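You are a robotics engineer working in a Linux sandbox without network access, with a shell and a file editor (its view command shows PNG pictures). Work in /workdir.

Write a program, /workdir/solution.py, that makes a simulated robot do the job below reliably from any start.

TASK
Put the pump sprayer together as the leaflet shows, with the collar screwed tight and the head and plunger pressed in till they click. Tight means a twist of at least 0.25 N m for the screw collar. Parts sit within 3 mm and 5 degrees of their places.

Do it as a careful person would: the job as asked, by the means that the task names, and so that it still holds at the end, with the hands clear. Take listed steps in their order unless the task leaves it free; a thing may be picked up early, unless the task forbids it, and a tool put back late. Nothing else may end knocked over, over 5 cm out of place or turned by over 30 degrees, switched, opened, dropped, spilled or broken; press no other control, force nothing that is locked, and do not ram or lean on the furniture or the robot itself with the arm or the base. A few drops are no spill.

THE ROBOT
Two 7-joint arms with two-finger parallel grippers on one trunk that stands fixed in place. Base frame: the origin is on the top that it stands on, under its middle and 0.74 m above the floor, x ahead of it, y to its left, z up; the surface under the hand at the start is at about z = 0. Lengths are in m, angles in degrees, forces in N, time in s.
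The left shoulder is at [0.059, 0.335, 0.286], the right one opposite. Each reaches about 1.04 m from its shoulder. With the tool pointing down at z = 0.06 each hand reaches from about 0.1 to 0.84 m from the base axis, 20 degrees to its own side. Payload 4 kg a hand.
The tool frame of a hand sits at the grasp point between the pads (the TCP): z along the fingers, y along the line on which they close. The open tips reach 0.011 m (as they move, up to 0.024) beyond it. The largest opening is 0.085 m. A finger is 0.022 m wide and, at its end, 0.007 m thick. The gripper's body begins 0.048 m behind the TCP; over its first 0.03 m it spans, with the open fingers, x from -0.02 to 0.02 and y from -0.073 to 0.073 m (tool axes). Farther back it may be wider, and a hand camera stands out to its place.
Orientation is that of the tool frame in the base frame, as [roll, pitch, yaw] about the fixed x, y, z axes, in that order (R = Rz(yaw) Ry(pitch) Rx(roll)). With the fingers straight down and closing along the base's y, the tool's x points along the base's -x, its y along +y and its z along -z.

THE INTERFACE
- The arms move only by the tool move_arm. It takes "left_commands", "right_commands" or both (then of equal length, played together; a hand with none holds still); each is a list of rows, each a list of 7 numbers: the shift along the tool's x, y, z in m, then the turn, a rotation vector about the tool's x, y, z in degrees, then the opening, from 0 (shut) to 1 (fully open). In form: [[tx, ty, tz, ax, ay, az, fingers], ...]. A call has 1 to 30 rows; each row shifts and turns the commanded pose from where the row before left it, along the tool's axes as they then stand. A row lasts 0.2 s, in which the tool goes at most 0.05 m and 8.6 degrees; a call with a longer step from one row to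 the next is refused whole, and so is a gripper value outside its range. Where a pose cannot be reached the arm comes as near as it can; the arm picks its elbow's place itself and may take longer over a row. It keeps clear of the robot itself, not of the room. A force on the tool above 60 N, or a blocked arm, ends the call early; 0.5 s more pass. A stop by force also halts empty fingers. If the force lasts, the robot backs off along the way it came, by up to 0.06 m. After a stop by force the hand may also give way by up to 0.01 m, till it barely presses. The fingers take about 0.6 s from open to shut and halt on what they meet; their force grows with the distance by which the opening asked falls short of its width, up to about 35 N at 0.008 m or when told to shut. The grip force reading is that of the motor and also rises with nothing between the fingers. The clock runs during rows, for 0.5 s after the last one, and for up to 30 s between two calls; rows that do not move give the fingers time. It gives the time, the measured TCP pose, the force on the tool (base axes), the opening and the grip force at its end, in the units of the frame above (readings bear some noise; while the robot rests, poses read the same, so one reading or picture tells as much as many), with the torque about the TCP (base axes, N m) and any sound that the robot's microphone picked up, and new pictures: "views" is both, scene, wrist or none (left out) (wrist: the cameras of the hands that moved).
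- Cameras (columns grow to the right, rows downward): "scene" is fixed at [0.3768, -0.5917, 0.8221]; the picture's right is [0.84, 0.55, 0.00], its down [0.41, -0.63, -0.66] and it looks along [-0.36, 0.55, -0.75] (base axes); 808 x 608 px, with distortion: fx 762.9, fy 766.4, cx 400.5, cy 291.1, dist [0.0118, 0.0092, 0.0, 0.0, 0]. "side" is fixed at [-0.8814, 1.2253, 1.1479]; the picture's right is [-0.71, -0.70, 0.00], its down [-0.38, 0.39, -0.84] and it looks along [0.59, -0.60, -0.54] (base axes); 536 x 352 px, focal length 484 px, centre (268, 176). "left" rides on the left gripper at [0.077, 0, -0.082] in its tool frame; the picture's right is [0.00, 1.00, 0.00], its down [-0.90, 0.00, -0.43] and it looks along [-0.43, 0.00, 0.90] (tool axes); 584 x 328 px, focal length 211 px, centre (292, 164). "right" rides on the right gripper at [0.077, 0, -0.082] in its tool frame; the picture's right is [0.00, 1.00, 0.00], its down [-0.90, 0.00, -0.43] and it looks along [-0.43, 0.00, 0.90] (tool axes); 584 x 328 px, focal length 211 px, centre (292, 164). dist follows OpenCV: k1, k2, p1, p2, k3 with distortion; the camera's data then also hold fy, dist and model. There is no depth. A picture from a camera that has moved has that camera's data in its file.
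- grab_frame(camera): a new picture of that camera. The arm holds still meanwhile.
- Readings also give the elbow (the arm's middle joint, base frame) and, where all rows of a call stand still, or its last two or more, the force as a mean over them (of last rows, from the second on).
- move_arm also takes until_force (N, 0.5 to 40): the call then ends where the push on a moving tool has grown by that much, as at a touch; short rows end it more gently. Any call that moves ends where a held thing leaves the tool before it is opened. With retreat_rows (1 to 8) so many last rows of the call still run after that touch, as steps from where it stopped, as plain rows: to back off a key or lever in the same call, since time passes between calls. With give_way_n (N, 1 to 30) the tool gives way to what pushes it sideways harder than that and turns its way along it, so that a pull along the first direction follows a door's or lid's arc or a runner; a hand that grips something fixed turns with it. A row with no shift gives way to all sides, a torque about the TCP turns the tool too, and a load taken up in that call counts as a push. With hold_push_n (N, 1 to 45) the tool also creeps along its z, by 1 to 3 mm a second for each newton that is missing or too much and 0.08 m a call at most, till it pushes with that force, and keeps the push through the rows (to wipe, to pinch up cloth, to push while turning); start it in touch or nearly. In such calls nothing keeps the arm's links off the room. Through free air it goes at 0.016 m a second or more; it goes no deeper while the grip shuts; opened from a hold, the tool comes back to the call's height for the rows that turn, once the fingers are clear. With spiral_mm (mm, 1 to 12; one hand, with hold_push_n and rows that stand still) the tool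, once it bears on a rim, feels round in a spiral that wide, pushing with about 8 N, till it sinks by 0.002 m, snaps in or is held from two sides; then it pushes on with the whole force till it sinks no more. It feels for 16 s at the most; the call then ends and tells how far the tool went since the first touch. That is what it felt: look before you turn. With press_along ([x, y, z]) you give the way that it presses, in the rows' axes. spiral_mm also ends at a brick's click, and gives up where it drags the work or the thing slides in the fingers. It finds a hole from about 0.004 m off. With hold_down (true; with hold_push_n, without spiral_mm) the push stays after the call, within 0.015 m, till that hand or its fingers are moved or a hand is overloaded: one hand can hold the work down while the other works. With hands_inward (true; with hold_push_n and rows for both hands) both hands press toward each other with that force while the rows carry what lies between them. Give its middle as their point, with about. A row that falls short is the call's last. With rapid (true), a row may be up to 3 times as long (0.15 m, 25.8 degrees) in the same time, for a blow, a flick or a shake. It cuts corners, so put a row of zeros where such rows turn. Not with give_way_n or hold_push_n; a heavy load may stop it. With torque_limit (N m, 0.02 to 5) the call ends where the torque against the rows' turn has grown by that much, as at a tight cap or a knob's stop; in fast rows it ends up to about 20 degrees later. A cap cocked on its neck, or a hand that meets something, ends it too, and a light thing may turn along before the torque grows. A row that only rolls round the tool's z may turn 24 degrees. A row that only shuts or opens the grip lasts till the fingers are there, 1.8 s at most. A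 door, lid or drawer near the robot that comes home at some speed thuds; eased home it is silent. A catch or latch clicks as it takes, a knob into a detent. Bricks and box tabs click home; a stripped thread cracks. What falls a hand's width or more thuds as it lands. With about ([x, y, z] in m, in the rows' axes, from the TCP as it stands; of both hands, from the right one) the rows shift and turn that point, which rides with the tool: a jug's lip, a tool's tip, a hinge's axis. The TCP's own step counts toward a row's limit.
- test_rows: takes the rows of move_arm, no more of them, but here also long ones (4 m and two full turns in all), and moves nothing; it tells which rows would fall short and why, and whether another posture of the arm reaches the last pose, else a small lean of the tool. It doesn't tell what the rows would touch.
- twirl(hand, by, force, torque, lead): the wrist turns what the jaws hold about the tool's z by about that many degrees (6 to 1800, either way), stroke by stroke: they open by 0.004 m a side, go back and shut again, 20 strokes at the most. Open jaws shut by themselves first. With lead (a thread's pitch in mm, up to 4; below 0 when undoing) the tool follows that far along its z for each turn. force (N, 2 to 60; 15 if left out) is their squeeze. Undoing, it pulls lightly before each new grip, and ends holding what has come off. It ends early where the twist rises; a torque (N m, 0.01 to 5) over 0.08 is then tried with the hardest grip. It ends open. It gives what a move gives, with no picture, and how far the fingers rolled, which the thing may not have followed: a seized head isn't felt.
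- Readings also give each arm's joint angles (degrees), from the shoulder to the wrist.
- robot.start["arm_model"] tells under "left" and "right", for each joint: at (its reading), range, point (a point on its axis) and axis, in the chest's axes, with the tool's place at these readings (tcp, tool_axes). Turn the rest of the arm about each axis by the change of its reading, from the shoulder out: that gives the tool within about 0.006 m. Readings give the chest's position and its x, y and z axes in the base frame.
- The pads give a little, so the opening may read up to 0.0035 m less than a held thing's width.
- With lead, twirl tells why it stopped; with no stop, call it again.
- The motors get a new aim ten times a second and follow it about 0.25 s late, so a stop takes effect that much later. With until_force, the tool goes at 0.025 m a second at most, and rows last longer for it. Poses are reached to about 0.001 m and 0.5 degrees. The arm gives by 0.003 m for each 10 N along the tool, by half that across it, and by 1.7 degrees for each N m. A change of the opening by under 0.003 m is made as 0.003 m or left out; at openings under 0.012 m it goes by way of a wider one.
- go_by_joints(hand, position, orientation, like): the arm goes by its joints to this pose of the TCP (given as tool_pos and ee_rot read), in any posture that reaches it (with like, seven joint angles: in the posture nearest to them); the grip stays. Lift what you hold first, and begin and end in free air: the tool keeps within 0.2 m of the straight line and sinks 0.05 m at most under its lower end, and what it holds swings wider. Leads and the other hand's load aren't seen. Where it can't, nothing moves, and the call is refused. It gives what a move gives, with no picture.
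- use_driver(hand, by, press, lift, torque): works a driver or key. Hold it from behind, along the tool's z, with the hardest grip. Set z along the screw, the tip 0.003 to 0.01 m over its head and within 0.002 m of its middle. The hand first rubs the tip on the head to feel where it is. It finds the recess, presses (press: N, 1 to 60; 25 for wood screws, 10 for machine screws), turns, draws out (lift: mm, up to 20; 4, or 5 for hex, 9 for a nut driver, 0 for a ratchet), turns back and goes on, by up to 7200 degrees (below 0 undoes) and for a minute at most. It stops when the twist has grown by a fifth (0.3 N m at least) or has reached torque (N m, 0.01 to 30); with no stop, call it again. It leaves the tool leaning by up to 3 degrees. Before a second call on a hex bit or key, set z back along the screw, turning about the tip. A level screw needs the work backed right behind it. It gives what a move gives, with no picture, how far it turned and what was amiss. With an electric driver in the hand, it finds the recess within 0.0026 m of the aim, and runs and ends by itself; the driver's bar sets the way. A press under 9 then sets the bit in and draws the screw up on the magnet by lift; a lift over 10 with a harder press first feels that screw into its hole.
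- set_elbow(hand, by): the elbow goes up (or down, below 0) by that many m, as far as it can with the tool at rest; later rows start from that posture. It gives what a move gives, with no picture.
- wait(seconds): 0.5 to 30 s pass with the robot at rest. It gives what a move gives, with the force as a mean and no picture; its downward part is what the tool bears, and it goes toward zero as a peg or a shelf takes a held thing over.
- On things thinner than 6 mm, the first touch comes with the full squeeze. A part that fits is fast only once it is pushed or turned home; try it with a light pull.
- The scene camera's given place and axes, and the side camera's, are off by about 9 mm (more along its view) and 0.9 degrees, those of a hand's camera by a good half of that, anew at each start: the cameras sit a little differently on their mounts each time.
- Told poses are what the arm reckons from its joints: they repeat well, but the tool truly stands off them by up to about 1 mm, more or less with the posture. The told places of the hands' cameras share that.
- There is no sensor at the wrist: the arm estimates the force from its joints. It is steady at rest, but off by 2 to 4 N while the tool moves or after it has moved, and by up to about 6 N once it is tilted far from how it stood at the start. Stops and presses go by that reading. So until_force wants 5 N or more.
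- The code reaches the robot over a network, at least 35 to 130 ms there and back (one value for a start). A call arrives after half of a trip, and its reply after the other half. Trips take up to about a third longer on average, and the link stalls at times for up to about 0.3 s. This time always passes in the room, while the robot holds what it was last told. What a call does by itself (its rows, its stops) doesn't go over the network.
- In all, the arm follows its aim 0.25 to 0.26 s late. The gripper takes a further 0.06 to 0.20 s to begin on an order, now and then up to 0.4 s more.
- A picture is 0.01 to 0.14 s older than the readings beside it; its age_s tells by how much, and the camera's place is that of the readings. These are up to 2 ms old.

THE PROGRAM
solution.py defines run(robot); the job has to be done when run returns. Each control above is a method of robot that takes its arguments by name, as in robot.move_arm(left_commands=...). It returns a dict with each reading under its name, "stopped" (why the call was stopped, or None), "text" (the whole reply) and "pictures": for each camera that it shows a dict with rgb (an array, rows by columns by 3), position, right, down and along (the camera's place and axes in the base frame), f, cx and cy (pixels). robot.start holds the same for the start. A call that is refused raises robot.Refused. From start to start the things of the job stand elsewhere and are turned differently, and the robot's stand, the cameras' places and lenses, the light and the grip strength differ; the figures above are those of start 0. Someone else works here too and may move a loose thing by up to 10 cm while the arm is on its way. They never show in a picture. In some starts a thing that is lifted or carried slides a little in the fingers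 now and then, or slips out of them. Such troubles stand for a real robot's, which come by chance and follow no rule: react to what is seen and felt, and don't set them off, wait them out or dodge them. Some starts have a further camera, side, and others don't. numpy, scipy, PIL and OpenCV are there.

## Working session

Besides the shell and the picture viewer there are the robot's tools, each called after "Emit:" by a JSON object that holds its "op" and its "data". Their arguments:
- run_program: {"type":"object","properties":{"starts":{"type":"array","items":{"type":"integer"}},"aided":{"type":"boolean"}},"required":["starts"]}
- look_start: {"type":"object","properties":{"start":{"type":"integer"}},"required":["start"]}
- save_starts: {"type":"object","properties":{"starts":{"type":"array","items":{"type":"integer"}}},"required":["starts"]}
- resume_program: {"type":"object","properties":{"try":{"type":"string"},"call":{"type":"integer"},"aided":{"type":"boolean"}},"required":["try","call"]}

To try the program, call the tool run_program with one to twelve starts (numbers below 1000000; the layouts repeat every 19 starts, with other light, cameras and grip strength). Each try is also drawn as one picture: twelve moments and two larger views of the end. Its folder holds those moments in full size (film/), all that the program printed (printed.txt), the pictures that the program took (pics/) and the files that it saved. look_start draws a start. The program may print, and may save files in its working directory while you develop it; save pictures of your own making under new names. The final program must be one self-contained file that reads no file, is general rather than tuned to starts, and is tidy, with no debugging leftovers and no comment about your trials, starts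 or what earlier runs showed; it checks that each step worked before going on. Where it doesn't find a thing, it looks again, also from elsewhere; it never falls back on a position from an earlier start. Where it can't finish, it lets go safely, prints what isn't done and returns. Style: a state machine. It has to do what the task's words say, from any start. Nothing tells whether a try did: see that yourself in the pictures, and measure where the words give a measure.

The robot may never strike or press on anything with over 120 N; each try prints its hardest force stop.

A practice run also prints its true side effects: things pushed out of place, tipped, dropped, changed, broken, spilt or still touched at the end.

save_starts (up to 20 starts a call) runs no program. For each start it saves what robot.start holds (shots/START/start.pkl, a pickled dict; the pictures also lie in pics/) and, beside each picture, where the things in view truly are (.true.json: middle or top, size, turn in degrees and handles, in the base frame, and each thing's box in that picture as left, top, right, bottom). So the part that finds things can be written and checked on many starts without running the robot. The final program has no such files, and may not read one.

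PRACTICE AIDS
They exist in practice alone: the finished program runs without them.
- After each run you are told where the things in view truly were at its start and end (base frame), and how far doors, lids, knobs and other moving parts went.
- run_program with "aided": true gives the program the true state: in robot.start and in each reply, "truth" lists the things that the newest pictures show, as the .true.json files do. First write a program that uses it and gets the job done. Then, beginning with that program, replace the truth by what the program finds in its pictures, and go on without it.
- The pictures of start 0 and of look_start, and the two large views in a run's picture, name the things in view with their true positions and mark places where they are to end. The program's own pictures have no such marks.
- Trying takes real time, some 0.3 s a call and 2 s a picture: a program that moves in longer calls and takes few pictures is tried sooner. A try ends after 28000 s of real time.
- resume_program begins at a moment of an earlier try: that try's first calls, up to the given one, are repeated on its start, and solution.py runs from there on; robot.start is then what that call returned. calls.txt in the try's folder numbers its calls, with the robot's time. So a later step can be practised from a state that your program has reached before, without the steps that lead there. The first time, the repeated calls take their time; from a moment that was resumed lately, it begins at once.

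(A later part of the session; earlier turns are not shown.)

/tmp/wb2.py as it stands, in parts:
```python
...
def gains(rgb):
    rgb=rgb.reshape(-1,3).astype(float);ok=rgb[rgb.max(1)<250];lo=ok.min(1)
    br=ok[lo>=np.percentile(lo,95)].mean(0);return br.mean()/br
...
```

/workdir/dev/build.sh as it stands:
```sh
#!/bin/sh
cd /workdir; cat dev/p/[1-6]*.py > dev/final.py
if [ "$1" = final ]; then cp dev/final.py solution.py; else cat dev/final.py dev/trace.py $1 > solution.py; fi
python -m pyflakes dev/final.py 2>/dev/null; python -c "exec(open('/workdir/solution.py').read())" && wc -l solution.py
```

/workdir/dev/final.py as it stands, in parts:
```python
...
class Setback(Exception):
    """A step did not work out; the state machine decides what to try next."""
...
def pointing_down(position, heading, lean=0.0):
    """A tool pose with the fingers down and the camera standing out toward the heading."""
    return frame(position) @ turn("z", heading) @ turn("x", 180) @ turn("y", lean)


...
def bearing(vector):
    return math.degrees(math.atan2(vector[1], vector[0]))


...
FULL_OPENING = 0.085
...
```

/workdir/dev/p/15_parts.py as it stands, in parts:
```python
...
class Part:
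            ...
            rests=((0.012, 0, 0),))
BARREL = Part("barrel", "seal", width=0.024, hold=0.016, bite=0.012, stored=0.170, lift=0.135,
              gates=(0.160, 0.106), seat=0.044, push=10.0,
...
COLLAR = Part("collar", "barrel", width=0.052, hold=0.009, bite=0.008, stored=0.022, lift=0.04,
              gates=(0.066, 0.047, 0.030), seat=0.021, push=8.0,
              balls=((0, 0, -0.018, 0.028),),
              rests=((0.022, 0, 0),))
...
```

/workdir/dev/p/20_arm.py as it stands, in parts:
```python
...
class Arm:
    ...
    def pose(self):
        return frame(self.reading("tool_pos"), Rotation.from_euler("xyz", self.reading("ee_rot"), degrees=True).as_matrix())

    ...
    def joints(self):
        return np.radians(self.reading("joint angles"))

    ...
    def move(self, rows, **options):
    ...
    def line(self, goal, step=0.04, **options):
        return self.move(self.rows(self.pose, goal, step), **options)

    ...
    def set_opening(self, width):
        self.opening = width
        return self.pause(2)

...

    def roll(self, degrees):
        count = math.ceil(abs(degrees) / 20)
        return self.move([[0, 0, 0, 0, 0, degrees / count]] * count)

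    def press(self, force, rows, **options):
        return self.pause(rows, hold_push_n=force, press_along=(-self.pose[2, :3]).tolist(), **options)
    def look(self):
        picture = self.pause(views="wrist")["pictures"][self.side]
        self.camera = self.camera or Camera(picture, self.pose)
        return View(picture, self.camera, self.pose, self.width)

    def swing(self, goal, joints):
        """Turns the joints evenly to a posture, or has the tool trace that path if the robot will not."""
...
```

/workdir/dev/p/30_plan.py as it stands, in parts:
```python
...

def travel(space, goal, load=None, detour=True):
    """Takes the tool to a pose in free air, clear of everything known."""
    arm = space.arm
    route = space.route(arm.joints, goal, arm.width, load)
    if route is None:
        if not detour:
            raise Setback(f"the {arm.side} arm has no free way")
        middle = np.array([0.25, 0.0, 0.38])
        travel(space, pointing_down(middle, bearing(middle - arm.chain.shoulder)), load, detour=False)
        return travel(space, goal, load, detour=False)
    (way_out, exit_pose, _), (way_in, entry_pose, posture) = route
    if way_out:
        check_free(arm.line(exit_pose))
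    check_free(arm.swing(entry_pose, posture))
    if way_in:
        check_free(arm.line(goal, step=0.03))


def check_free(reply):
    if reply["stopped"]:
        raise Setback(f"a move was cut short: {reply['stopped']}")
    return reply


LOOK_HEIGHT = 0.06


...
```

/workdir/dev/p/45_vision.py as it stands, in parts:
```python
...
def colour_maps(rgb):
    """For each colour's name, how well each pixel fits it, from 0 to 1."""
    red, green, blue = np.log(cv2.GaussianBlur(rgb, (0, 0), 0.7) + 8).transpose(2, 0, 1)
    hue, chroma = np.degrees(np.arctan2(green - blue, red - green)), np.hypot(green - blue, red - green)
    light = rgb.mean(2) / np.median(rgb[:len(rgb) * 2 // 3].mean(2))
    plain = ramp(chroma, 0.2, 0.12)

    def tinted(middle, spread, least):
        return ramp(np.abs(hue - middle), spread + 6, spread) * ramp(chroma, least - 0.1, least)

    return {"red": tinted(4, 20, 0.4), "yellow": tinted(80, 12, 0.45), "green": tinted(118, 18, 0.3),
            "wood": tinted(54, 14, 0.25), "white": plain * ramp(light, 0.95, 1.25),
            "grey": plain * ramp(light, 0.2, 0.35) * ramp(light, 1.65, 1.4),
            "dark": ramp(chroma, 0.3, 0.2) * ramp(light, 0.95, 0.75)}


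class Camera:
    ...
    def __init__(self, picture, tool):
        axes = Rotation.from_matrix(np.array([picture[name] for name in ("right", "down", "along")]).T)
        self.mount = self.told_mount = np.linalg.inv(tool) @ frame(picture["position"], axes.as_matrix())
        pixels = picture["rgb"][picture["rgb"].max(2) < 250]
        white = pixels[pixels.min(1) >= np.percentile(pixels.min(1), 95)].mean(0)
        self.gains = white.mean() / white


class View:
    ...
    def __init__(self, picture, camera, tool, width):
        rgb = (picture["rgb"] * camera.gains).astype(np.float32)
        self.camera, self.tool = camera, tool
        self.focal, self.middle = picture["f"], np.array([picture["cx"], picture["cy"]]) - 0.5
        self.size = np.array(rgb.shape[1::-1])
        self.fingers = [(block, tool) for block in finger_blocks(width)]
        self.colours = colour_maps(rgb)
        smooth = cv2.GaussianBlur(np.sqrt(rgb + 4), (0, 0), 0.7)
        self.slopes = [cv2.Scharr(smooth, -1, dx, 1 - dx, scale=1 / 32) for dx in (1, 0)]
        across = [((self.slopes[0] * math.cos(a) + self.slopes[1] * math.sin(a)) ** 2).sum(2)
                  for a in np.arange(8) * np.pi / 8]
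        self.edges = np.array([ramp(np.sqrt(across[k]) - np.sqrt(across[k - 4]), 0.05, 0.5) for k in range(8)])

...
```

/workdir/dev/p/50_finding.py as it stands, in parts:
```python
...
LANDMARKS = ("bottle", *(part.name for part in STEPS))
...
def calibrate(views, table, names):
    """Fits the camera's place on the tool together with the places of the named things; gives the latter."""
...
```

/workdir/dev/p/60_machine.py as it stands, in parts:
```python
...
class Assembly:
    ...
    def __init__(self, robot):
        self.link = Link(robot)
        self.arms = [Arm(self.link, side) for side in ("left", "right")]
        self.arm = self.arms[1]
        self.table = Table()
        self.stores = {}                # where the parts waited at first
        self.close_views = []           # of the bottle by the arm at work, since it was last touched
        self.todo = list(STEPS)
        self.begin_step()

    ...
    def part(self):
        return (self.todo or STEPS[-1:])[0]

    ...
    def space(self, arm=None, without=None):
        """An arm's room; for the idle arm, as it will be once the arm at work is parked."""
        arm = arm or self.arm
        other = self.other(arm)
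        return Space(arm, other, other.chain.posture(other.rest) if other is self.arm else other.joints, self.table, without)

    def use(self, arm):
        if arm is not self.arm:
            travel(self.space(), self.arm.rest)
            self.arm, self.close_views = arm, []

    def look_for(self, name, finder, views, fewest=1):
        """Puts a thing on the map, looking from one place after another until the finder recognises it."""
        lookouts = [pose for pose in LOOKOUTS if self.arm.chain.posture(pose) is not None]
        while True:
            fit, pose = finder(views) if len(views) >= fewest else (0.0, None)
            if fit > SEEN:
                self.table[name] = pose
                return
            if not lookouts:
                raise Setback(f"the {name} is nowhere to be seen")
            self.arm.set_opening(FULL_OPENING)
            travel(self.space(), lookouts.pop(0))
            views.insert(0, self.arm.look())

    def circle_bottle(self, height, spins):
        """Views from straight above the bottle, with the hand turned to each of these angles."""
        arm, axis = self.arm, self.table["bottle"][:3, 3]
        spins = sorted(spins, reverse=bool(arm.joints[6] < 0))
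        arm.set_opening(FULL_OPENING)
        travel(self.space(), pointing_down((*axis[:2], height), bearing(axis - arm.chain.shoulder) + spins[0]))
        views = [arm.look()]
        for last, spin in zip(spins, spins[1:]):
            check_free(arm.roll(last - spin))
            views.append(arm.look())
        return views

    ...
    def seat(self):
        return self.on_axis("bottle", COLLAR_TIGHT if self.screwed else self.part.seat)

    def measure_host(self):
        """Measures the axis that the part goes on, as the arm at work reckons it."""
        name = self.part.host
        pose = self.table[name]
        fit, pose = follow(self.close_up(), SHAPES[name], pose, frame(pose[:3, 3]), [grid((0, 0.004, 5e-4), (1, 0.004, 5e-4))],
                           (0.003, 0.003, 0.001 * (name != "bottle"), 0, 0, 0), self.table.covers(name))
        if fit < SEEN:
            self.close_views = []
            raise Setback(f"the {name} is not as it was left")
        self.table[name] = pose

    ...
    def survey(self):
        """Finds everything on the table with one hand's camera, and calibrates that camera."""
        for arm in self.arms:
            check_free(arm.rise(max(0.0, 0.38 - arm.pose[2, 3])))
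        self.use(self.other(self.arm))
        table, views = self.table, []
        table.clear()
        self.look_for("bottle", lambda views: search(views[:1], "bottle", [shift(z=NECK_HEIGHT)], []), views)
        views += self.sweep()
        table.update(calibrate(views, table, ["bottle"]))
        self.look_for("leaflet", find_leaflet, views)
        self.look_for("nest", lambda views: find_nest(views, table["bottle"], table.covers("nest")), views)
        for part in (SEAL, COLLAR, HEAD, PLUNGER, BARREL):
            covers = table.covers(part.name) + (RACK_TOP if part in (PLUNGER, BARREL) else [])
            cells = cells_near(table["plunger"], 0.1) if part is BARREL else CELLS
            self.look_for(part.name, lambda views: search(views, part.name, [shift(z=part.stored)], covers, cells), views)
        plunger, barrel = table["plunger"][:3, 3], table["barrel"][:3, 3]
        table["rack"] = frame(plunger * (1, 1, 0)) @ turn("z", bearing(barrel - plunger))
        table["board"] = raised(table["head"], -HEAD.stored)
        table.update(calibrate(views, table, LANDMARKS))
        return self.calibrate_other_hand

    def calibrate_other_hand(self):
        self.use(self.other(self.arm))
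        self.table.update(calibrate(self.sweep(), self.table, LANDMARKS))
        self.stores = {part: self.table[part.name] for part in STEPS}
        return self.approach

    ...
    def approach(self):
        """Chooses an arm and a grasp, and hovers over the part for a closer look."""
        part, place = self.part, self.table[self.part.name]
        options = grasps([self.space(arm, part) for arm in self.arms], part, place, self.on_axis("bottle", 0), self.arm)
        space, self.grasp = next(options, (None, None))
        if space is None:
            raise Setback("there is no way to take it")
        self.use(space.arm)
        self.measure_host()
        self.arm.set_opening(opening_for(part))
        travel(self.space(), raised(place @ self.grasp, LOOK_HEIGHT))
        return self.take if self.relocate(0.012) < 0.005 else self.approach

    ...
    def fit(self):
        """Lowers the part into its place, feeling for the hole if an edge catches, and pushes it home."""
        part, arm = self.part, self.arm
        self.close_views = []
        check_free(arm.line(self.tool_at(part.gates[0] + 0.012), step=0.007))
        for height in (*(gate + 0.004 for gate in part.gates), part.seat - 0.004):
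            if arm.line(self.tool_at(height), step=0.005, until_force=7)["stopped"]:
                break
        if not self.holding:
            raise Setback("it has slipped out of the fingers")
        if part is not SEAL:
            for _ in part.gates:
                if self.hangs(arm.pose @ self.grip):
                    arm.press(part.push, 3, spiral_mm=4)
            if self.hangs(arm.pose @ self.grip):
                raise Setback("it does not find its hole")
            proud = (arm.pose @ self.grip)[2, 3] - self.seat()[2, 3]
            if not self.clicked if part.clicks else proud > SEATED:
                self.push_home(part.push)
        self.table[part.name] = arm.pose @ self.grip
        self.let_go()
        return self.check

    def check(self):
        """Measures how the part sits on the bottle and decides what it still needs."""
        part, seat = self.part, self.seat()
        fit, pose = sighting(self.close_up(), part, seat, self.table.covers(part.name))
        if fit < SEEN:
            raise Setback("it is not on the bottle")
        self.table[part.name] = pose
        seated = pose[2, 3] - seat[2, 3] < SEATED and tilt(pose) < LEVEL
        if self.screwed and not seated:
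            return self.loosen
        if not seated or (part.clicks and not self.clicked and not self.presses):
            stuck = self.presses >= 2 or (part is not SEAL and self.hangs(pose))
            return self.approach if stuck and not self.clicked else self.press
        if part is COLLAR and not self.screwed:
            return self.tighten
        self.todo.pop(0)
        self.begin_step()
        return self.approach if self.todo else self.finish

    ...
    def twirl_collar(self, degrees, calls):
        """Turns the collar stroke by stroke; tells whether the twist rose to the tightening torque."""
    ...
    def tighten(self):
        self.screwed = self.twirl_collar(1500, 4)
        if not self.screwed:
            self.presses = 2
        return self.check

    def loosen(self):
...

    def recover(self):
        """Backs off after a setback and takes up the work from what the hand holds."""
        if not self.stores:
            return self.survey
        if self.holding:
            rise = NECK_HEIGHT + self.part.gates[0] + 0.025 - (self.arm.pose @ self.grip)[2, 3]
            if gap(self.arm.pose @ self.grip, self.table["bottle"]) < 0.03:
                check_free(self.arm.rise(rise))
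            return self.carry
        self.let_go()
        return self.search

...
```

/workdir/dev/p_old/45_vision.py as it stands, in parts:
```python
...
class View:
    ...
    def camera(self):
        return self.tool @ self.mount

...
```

View /workdir/v/a.png

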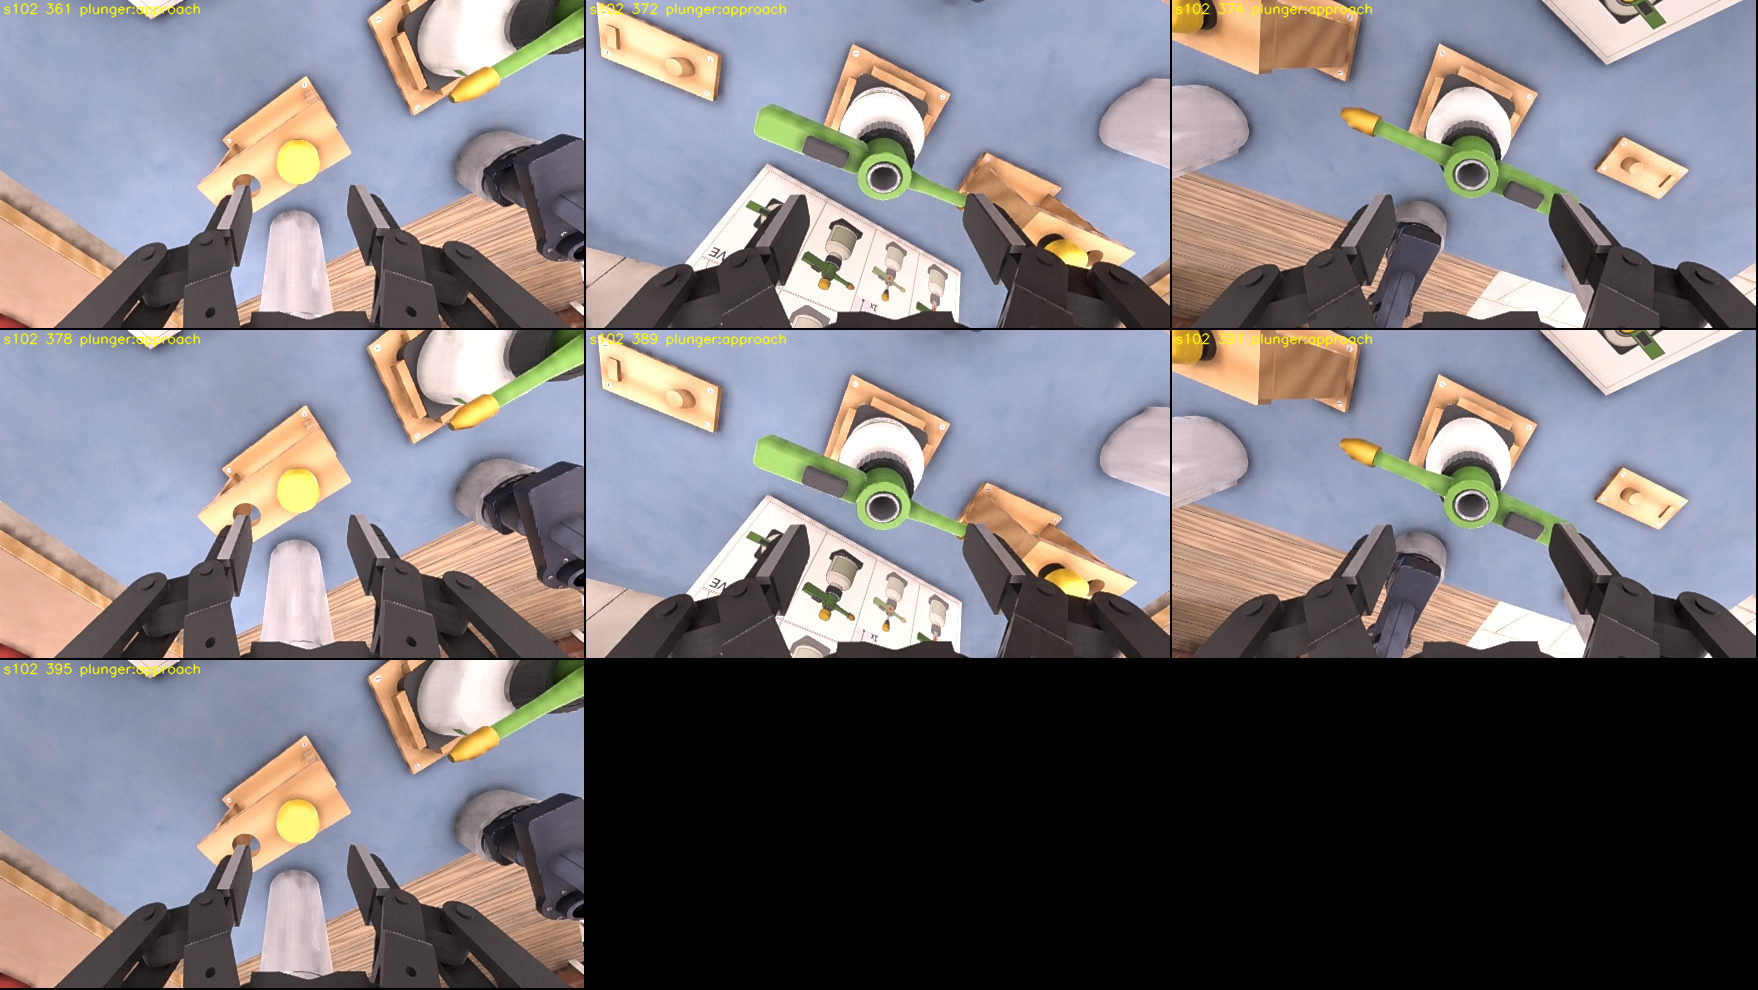

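```bash
cd /workdir; python - <<'E'
def sub(p,*pairs):
    s=open(p).read()
    for a,b in pairs:
        assert a in s,(p,a);s=s.replace(a,b)
    open(p,'w').write(s)
sub('dev/p/45_vision.py',
('''        pixels = picture["rgb"][picture["rgb"].max(2) < 250]
''','''        pixels = picture["rgb"].reshape(-1, 3)
'''),
('''        rgb = (picture["rgb"] * camera.gains).astype(np.float32)''','''        rgb = np.minimum(picture["rgb"] * camera.gains, 255 * camera.gains.min()).astype(np.float32)'''),
('tinted(80, 12, 0.45)','tinted(82, 15, 0.4)'))
sub('dev/p/20_arm.py',('''    def roll(self, degrees):
        count = math.ceil(abs(degrees) / 20)
        return self.move([[0, 0, 0, 0, 0, degrees / count]] * count)

''',''))
s=open('dev/p/30_plan.py').read();a=s.index('def travel(');b=s.index('def check_free')
s=s[:a]+'''def travel(space, goal, load=None, detour=True):
    """Takes the tool to a pose in free air, clear of everything known.

    The arm picks its own elbow in a straight move, so the way is planned afresh after each one.
    """
    arm = space.arm
    for _ in range(4):
        route = space.route(arm.joints, goal, arm.width, load)
        if route is None:
            break
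        (way_out, exit_pose, _), (way_in, entry_pose, posture) = route
        if way_out:
            check_free(arm.line(exit_pose))
            continue
        check_free(arm.swing(entry_pose, posture))
        if way_in:
            check_free(arm.line(goal, step=0.03))
        return
    if not detour:
        raise Setback(f"the {arm.side} arm has no free way")
    middle = np.array([0.25, 0.0, 0.38])
    travel(space, pointing_down(middle, bearing(middle - arm.chain.shoulder)), load, detour=False)
    travel(space, goal, load, detour=False)


'''+s[b:]
open('dev/p/30_plan.py','w').write(s)
sub('dev/p/15_parts.py',('Part("barrel", "seal"','Part("barrel", "bottle"'))
sub('dev/p/60_machine.py',
('''        spins = sorted(spins, reverse=bool(arm.joints[6] < 0))
        arm.set_opening(FULL_OPENING)
        travel(self.space(), pointing_down((*axis[:2], height), bearing(axis - arm.chain.shoulder) + spins[0]))
        views = [arm.look()]
        for last, spin in zip(spins, spins[1:]):
            check_free(arm.roll(last - spin))
            views.append(arm.look())
''','''        arm.set_opening(FULL_OPENING)
        views = []
        for spin in sorted(spins, reverse=bool(arm.joints[6] < 0)):
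            travel(self.space(), pointing_down((*axis[:2], height), bearing(axis - arm.chain.shoulder) + spin))
            views.append(arm.look())
'''),
('''            self.arm, self.close_views = arm, []
''','''            self.arm, self.close_views = arm, []
            if arm in self.necks:
                self.table["bottle"] = self.necks[arm]
'''),
('''        self.stores = {} ''','''        self.necks = {}                 # the bottle's pose as each arm reckons it
        self.stores = {} '''),
('''        table.update(calibrate(views, table, LANDMARKS))
''','''        table.update(calibrate(views, table, LANDMARKS))
        self.necks = {self.arm: table["bottle"]}
'''),
('''        self.stores = {part:''','''        self.necks[self.arm] = self.table["bottle"]
        self.stores = {part:'''),
('''        self.measure_host()
''','''        if part.host != "bottle":
            self.measure_host()
'''),
('0.001 * (name != "bottle")','0.001'),
('''        for height in (*(gate + 0.004 for gate in part.gates), part.seat - 0.004):
''','''        for height in (*(gate + 0.004 for gate in part.gates), part.seat - 0.004):
            if part is COLLAR and height < part.gates[1]:
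                self.target[:2, 3] = self.table["bottle"][:2, 3]    # once over the barrel, it has to meet the thread
'''),
('''        if self.screwed and not seated:
''','''        if part is COLLAR and not self.screwed and pose[2, 3] < seat[2, 3] - 0.006:
            return self.approach    # it has dropped past the thread
        if self.screwed and not seated:
'''),
('''        self.screwed = self.twirl_collar(1500, 4)
        if not self.screwed:
            self.presses = 2
        return self.check
''','''        self.screwed = self.twirl_collar(1500, 3)
        if not self.screwed:
            raise Setback("the thread does not take")
        return self.check
'''),
('''    def recover(self):''','''    def recover(self):'''))
E
dev/build.sh
```

```text
1442 solution.py
```

Emit:
{"op": "run_program", "data": {"starts": [100,101,102,104,105,106,107,108,109,110,111,112], "aided": true}}

```text
start 100: the program ran to its end; ended at 537 s after 167 calls; force stops 0; side effects: none; picture: runs/018_start100/film.png
truly, at the start (base frame, m): neck seal middle [0.032, 0.084, 0.006], turned -73.0 degrees; pump barrel middle [0.23, 0.27, 0.092], turned -90.0 degrees; screw collar middle [0.072, -0.177, 0.011], turned -78.0 degrees; sprayer head middle [0.25, -0.248, 0.025], turned -90.0 degrees; pump plunger middle [0.23, 0.21, 0.099], turned -90.0 degrees; sprayer leaflet middle [0.443, 0.076, 0.133], turned -91.0 degrees; sprayer bottle middle [0.21, 0.0, 0.069], turned -90.0 degrees
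truly, at the end (base frame, m): pump barrel middle [0.209, 0.0, 0.095], turned -100.0 degrees; screw collar middle [0.21, 0.0, 0.13], turned -64.0 degrees; sprayer head middle [0.209, 0.002, 0.156], turned -90.0 degrees; pump plunger middle [0.209, 0.0, 0.142], turned -120.0 degrees; glass polish tub middle [0.58, 0.52, 0.045], turned -72.0 degrees
The sprayer is assembled.

start 101: the program ran to its end; ended at 540 s after 168 calls; force stops 0; side effects: none; picture: runs/018_start101/film.png
truly, at the start (base frame, m): pump barrel middle [0.23, 0.27, 0.092], turned -90.0 degrees; screw collar middle [0.103, -0.151, 0.011], turned -61.0 degrees; sprayer head middle [0.25, -0.248, 0.025], turned -90.0 degrees; pump plunger middle [0.23, 0.21, 0.099], turned -90.0 degrees; sprayer leaflet middle [0.447, 0.098, 0.133], turned -98.0 degrees; sprayer bottle middle [0.21, 0.0, 0.069], turned -90.0 degrees
truly, at the end (base frame, m): pump barrel middle [0.211, 0.0, 0.095], turned -99.0 degrees; screw collar middle [0.21, 0.0, 0.13], turned -65.0 degrees; sprayer head middle [0.211, 0.002, 0.156], turned -91.0 degrees; pump plunger middle [0.211, 0.0, 0.142], turned -120.0 degrees; glass polish tub middle [0.58, 0.52, 0.045], turned -72.0 degrees
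The sprayer is assembled.

start 102: the program ran to its end; ended at 546 s after 168 calls; force stops 0; side effects: none; picture: runs/018_start102/film.png
truly, at the start (base frame, m): neck seal middle [0.212, 0.108, 0.006], turned -67.0 degrees; pump barrel middle [0.23, 0.27, 0.092], turned -90.0 degrees; screw collar middle [0.013, -0.108, 0.011], turned -66.0 degrees; sprayer head middle [0.25, -0.248, 0.025], turned -90.0 degrees; pump plunger middle [0.23, 0.21, 0.099], turned -90.0 degrees; sprayer leaflet middle [0.481, 0.056, 0.133], turned -101.0 degrees; sprayer bottle middle [0.21, 0.0, 0.069], turned -90.0 degrees; glass polish tub middle [0.58, 0.52, 0.045], turned -72.0 degrees
truly, at the end (base frame, m): neck seal middle [0.21, 0.0, 0.127], turned -85.0 degrees; pump barrel middle [0.209, 0.0, 0.095], turned -100.0 degrees; screw collar middle [0.21, 0.0, 0.13], turned -41.0 degrees; sprayer head middle [0.209, 0.002, 0.157], turned -90.0 degrees; pump plunger middle [0.209, 0.0, 0.142], turned -120.0 degrees; glass polish tub middle [0.58, 0.52, 0.045], turned -72.0 degrees
The sprayer is assembled.

start 104: the program ran to its end; ended at 589 s after 188 calls; force stops 0; side effects: none; picture: runs/018_start104/film.png
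truly, at the start (base frame, m): neck seal middle [0.145, 0.13, 0.006], turned -110.0 degrees; pump barrel middle [0.23, 0.17, 0.092], turned -90.0 degrees; screw collar middle [0.036, -0.176, 0.011], turned -91.0 degrees; sprayer head middle [0.25, -0.348, 0.025], turned -90.0 degrees; pump plunger middle [0.23, 0.11, 0.099], turned -90.0 degrees; sprayer leaflet middle [0.503, -0.011, 0.133], turned -98.0 degrees; sprayer bottle middle [0.21, -0.1, 0.069], turned -90.0 degrees
truly, at the end (base frame, m): neck seal middle [0.21, -0.1, 0.127], turned -131.0 degrees; pump barrel middle [0.209, -0.1, 0.095], turned -98.0 degrees; screw collar middle [0.21, -0.1, 0.13], turned -92.0 degrees; sprayer head middle [0.209, -0.098, 0.157], turned -90.0 degrees; pump plunger middle [0.209, -0.1, 0.142], turned -100.0 degrees
approach (collar): it is not where it was last seen
The sprayer is assembled.

start 105: the program ran to its end; ended at 574 s after 167 calls; force stops 0; side effects: none; picture: runs/018_start105/film.png
truly, at the start (base frame, m): neck seal middle [0.139, 0.11, 0.006], turned -58.0 degrees; pump barrel middle [0.23, 0.27, 0.092], turned -90.0 degrees; screw collar middle [0.11, -0.227, 0.011], turned -52.0 degrees; sprayer head middle [0.25, -0.248, 0.025], turned -90.0 degrees; pump plunger middle [0.23, 0.21, 0.099], turned -90.0 degrees; sprayer leaflet middle [0.531, 0.068, 0.133], turned -90.0 degrees; sprayer bottle middle [0.21, 0.0, 0.069], turned -90.0 degrees
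truly, at the end (base frame, m): neck seal middle [0.21, -0.001, 0.127], turned -57.0 degrees; pump barrel middle [0.209, -0.001, 0.095], turned -95.0 degrees; screw collar middle [0.21, 0.0, 0.13], turned -58.0 degrees; sprayer head middle [0.21, 0.001, 0.156], turned -90.0 degrees; pump plunger middle [0.209, -0.001, 0.142], turned -119.0 degrees; glass polish tub middle [0.58, 0.52, 0.045], turned -72.0 degrees
The sprayer is assembled.

start 106: the program ran to its end; ended at 631 s after 207 calls; force stops 2, the hardest at 83 N; side effects: none; picture: runs/018_start106/film.png
truly, at the start (base frame, m): neck seal middle [0.168, 0.168, 0.006], turned -108.0 degrees; pump barrel middle [0.23, 0.27, 0.092], turned -90.0 degrees; screw collar middle [0.129, -0.101, 0.011], turned -94.0 degrees; sprayer head middle [0.25, -0.248, 0.025], turned -90.0 degrees; pump plunger middle [0.23, 0.21, 0.099], turned -90.0 degrees; sprayer leaflet middle [0.404, -0.103, 0.133], turned -90.0 degrees; sprayer bottle middle [0.21, 0.0, 0.069], turned -90.0 degrees
truly, at the end (base frame, m): neck seal middle [0.209, -0.001, 0.127], turned -118.0 degrees; pump barrel middle [0.21, -0.001, 0.095], turned -99.0 degrees; screw collar middle [0.21, 0.0, 0.13], turned -98.0 degrees; sprayer head middle [0.21, 0.001, 0.156], turned -90.0 degrees; pump plunger middle [0.21, -0.001, 0.142], turned -134.0 degrees; glass polish tub middle [0.58, 0.52, 0.045], turned -72.0 degrees
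take (plunger): a move was cut short: stopped in row 8 (left hand): the force on the tool passed its limit at 69 N (the readings are from after the stop); the commanded pose is now the measured one
carry (plunger): a move was cut short: stopped in row 2 (left hand): the force on the tool passed its limit at 83 N (the readings are from after the stop); the commanded pose is now the measured one
carry (plunger): a move was cut short: stopped in row 2 (left hand): the held thing left the tool; the commanded pose is now the measured one
carry (plunger): it has slipped out of the fingers
The sprayer is assembled.

start 107: the program ran to its end; ended at 570 s after 171 calls; force stops 0; side effects: none; picture: runs/018_start107/film.png
truly, at the start (base frame, m): neck seal middle [0.054, 0.111, 0.006], turned -81.0 degrees; pump barrel middle [0.23, 0.27, 0.092], turned -90.0 degrees; screw collar middle [0.034, -0.103, 0.011], turned -82.0 degrees; sprayer head middle [0.25, -0.248, 0.025], turned -90.0 degrees; pump plunger middle [0.23, 0.21, 0.099], turned -90.0 degrees; sprayer leaflet middle [0.452, -0.031, 0.133], turned -74.0 degrees; sprayer bottle middle [0.21, 0.0, 0.069], turned -90.0 degrees; glass polish tub middle [0.58, 0.52, 0.045], turned -72.0 degrees
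truly, at the end (base frame, m): neck seal middle [0.211, 0.0, 0.127], turned -106.0 degrees; pump barrel middle [0.212, 0.0, 0.095], turned -94.0 degrees; screw collar middle [0.21, 0.0, 0.13], turned -65.0 degrees; sprayer head middle [0.212, 0.002, 0.157], turned -91.0 degrees; pump plunger middle [0.212, 0.0, 0.142], turned -121.0 degrees; glass polish tub middle [0.58, 0.52, 0.045], turned -72.0 degrees
The sprayer is assembled.

start 108: the program ran to its end; ended at 568 s after 182 calls; force stops 0; side effects: none; picture: runs/018_start108/film.png
truly, at the start (base frame, m): neck seal middle [0.115, 0.158, 0.006], turned -56.0 degrees; pump barrel middle [0.23, 0.27, 0.092], turned -90.0 degrees; screw collar middle [0.167, -0.179, 0.011], turned -122.0 degrees; sprayer head middle [0.25, -0.248, 0.025], turned -90.0 degrees; pump plunger middle [0.23, 0.21, 0.099], turned -90.0 degrees; sprayer leaflet middle [0.482, 0.116, 0.133], turned -72.0 degrees; sprayer bottle middle [0.21, 0.0, 0.069], turned -90.0 degrees; glass polish tub middle [0.58, 0.52, 0.045], turned -72.0 degrees
truly, at the end (base frame, m): neck seal middle [0.21, 0.0, 0.127], turned -85.0 degrees; screw collar middle [0.21, 0.0, 0.13], turned -125.0 degrees; sprayer head middle [0.211, 0.002, 0.157], turned -90.0 degrees; pump plunger middle [0.21, 0.0, 0.142], turned -120.0 degrees; glass polish tub middle [0.58, 0.52, 0.045], turned -72.0 degrees
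take (seal): it is not where it was last seen
The sprayer is assembled.

start 109: the program ran to its end; ended at 564 s after 174 calls; force stops 0; side effects: none; picture: runs/018_start109/film.png
truly, at the start (base frame, m): neck seal middle [0.13, 0.23, 0.006], turned -97.0 degrees; pump barrel middle [0.23, 0.27, 0.092], turned -90.0 degrees; screw collar middle [0.111, -0.144, 0.011], turned -113.0 degrees; sprayer head middle [0.25, -0.248, 0.025], turned -90.0 degrees; pump plunger middle [0.23, 0.21, 0.099], turned -90.0 degrees; sprayer leaflet middle [0.394, 0.057, 0.133], turned -90.0 degrees; sprayer bottle middle [0.21, 0.0, 0.069], turned -90.0 degrees; glass polish tub middle [0.58, 0.52, 0.045], turned -72.0 degrees
truly, at the end (base frame, m): neck seal middle [0.21, 0.0, 0.127], turned -135.0 degrees; pump barrel middle [0.21, 0.0, 0.095], turned -100.0 degrees; screw collar middle [0.21, 0.0, 0.13], turned -122.0 degrees; sprayer head middle [0.21, 0.002, 0.156], turned -90.0 degrees; pump plunger middle [0.21, 0.0, 0.142], turned -121.0 degrees; glass polish tub middle [0.58, 0.52, 0.045], turned -72.0 degrees
The sprayer is assembled.

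start 110: the program ran to its end; ended at 558 s after 172 calls; force stops 0; side effects: none; picture: runs/018_start110/film.png
truly, at the start (base frame, m): neck seal middle [0.152, 0.093, 0.006], turned -56.0 degrees; pump barrel middle [0.23, 0.22, 0.092], turned -90.0 degrees; screw collar middle [0.05, -0.132, 0.011], turned -96.0 degrees; sprayer head middle [0.25, -0.298, 0.025], turned -90.0 degrees; pump plunger middle [0.23, 0.16, 0.099], turned -90.0 degrees; sprayer leaflet middle [0.418, -0.058, 0.133], turned -81.0 degrees; sprayer bottle middle [0.21, -0.05, 0.069], turned -90.0 degrees; glass polish tub middle [0.58, 0.47, 0.045], turned -72.0 degrees
truly, at the end (base frame, m): neck seal middle [0.21, -0.051, 0.127], turned -72.0 degrees; pump barrel middle [0.209, -0.051, 0.095], turned -99.0 degrees; screw collar middle [0.21, -0.05, 0.13], turned -76.0 degrees; sprayer head middle [0.21, -0.049, 0.156], turned -90.0 degrees; pump plunger middle [0.209, -0.051, 0.142], turned -120.0 degrees
The sprayer is assembled.

start 111: the program ran to its end; ended at 611 s after 193 calls; force stops 1, the hardest at 65 N; side effects: none; picture: runs/018_start111/film.png
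truly, at the start (base frame, m): neck seal middle [0.038, 0.217, 0.006], turned -113.0 degrees; pump barrel middle [0.23, 0.27, 0.092], turned -90.0 degrees; screw collar middle [0.034, -0.193, 0.011], turned -76.0 degrees; sprayer head middle [0.25, -0.248, 0.025], turned -90.0 degrees; pump plunger middle [0.23, 0.21, 0.099], turned -90.0 degrees; sprayer leaflet middle [0.451, -0.062, 0.133], turned -73.0 degrees; sprayer bottle middle [0.21, 0.0, 0.069], turned -90.0 degrees; glass polish tub middle [0.58, 0.52, 0.045], turned -72.0 degrees
truly, at the end (base frame, m): neck seal middle [0.209, 0.001, 0.127], turned -136.0 degrees; pump barrel middle [0.209, 0.001, 0.095], turned -99.0 degrees; screw collar middle [0.21, 0.0, 0.13], turned -62.0 degrees; sprayer head middle [0.21, 0.003, 0.157], turned -90.0 degrees; pump plunger middle [0.209, 0.001, 0.142], turned -104.0 degrees; glass polish tub middle [0.58, 0.52, 0.045], turned -72.0 degrees
take (plunger): a move was cut short: stopped in row 8 (left hand): the force on the tool passed its limit at 65 N (the readings are from after the stop); the commanded pose is now the measured one
carry (plunger): a move was cut short: stopped in row 2 (left hand): the held thing left the tool; the commanded pose is now the measured one
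The sprayer is assembled.

start 112: the program ran to its end; ended at 549 s after 172 calls; force stops 0; side effects: none; picture: runs/018_start112/film.png
truly, at the start (base frame, m): neck seal middle [0.141, 0.185, 0.006], turned -93.0 degrees; pump barrel middle [0.23, 0.27, 0.092], turned -90.0 degrees; screw collar middle [0.166, -0.161, 0.011], turned -62.0 degrees; sprayer head middle [0.25, -0.248, 0.025], turned -90.0 degrees; pump plunger middle [0.23, 0.21, 0.099], turned -90.0 degrees; sprayer leaflet middle [0.479, -0.026, 0.133], turned -71.0 degrees; sprayer bottle middle [0.21, 0.0, 0.069], turned -90.0 degrees
truly, at the end (base frame, m): neck seal middle [0.21, 0.0, 0.127], turned -95.0 degrees; pump barrel middle [0.211, 0.001, 0.095], turned -100.0 degrees; screw collar middle [0.21, 0.0, 0.13], turned -66.0 degrees; sprayer head middle [0.211, 0.003, 0.156], turned -90.0 degrees; pump plunger middle [0.211, 0.001, 0.142], turned -120.0 degrees; glass polish tub middle [0.58, 0.52, 0.045], turned -72.0 degrees
The sprayer is assembled.
```

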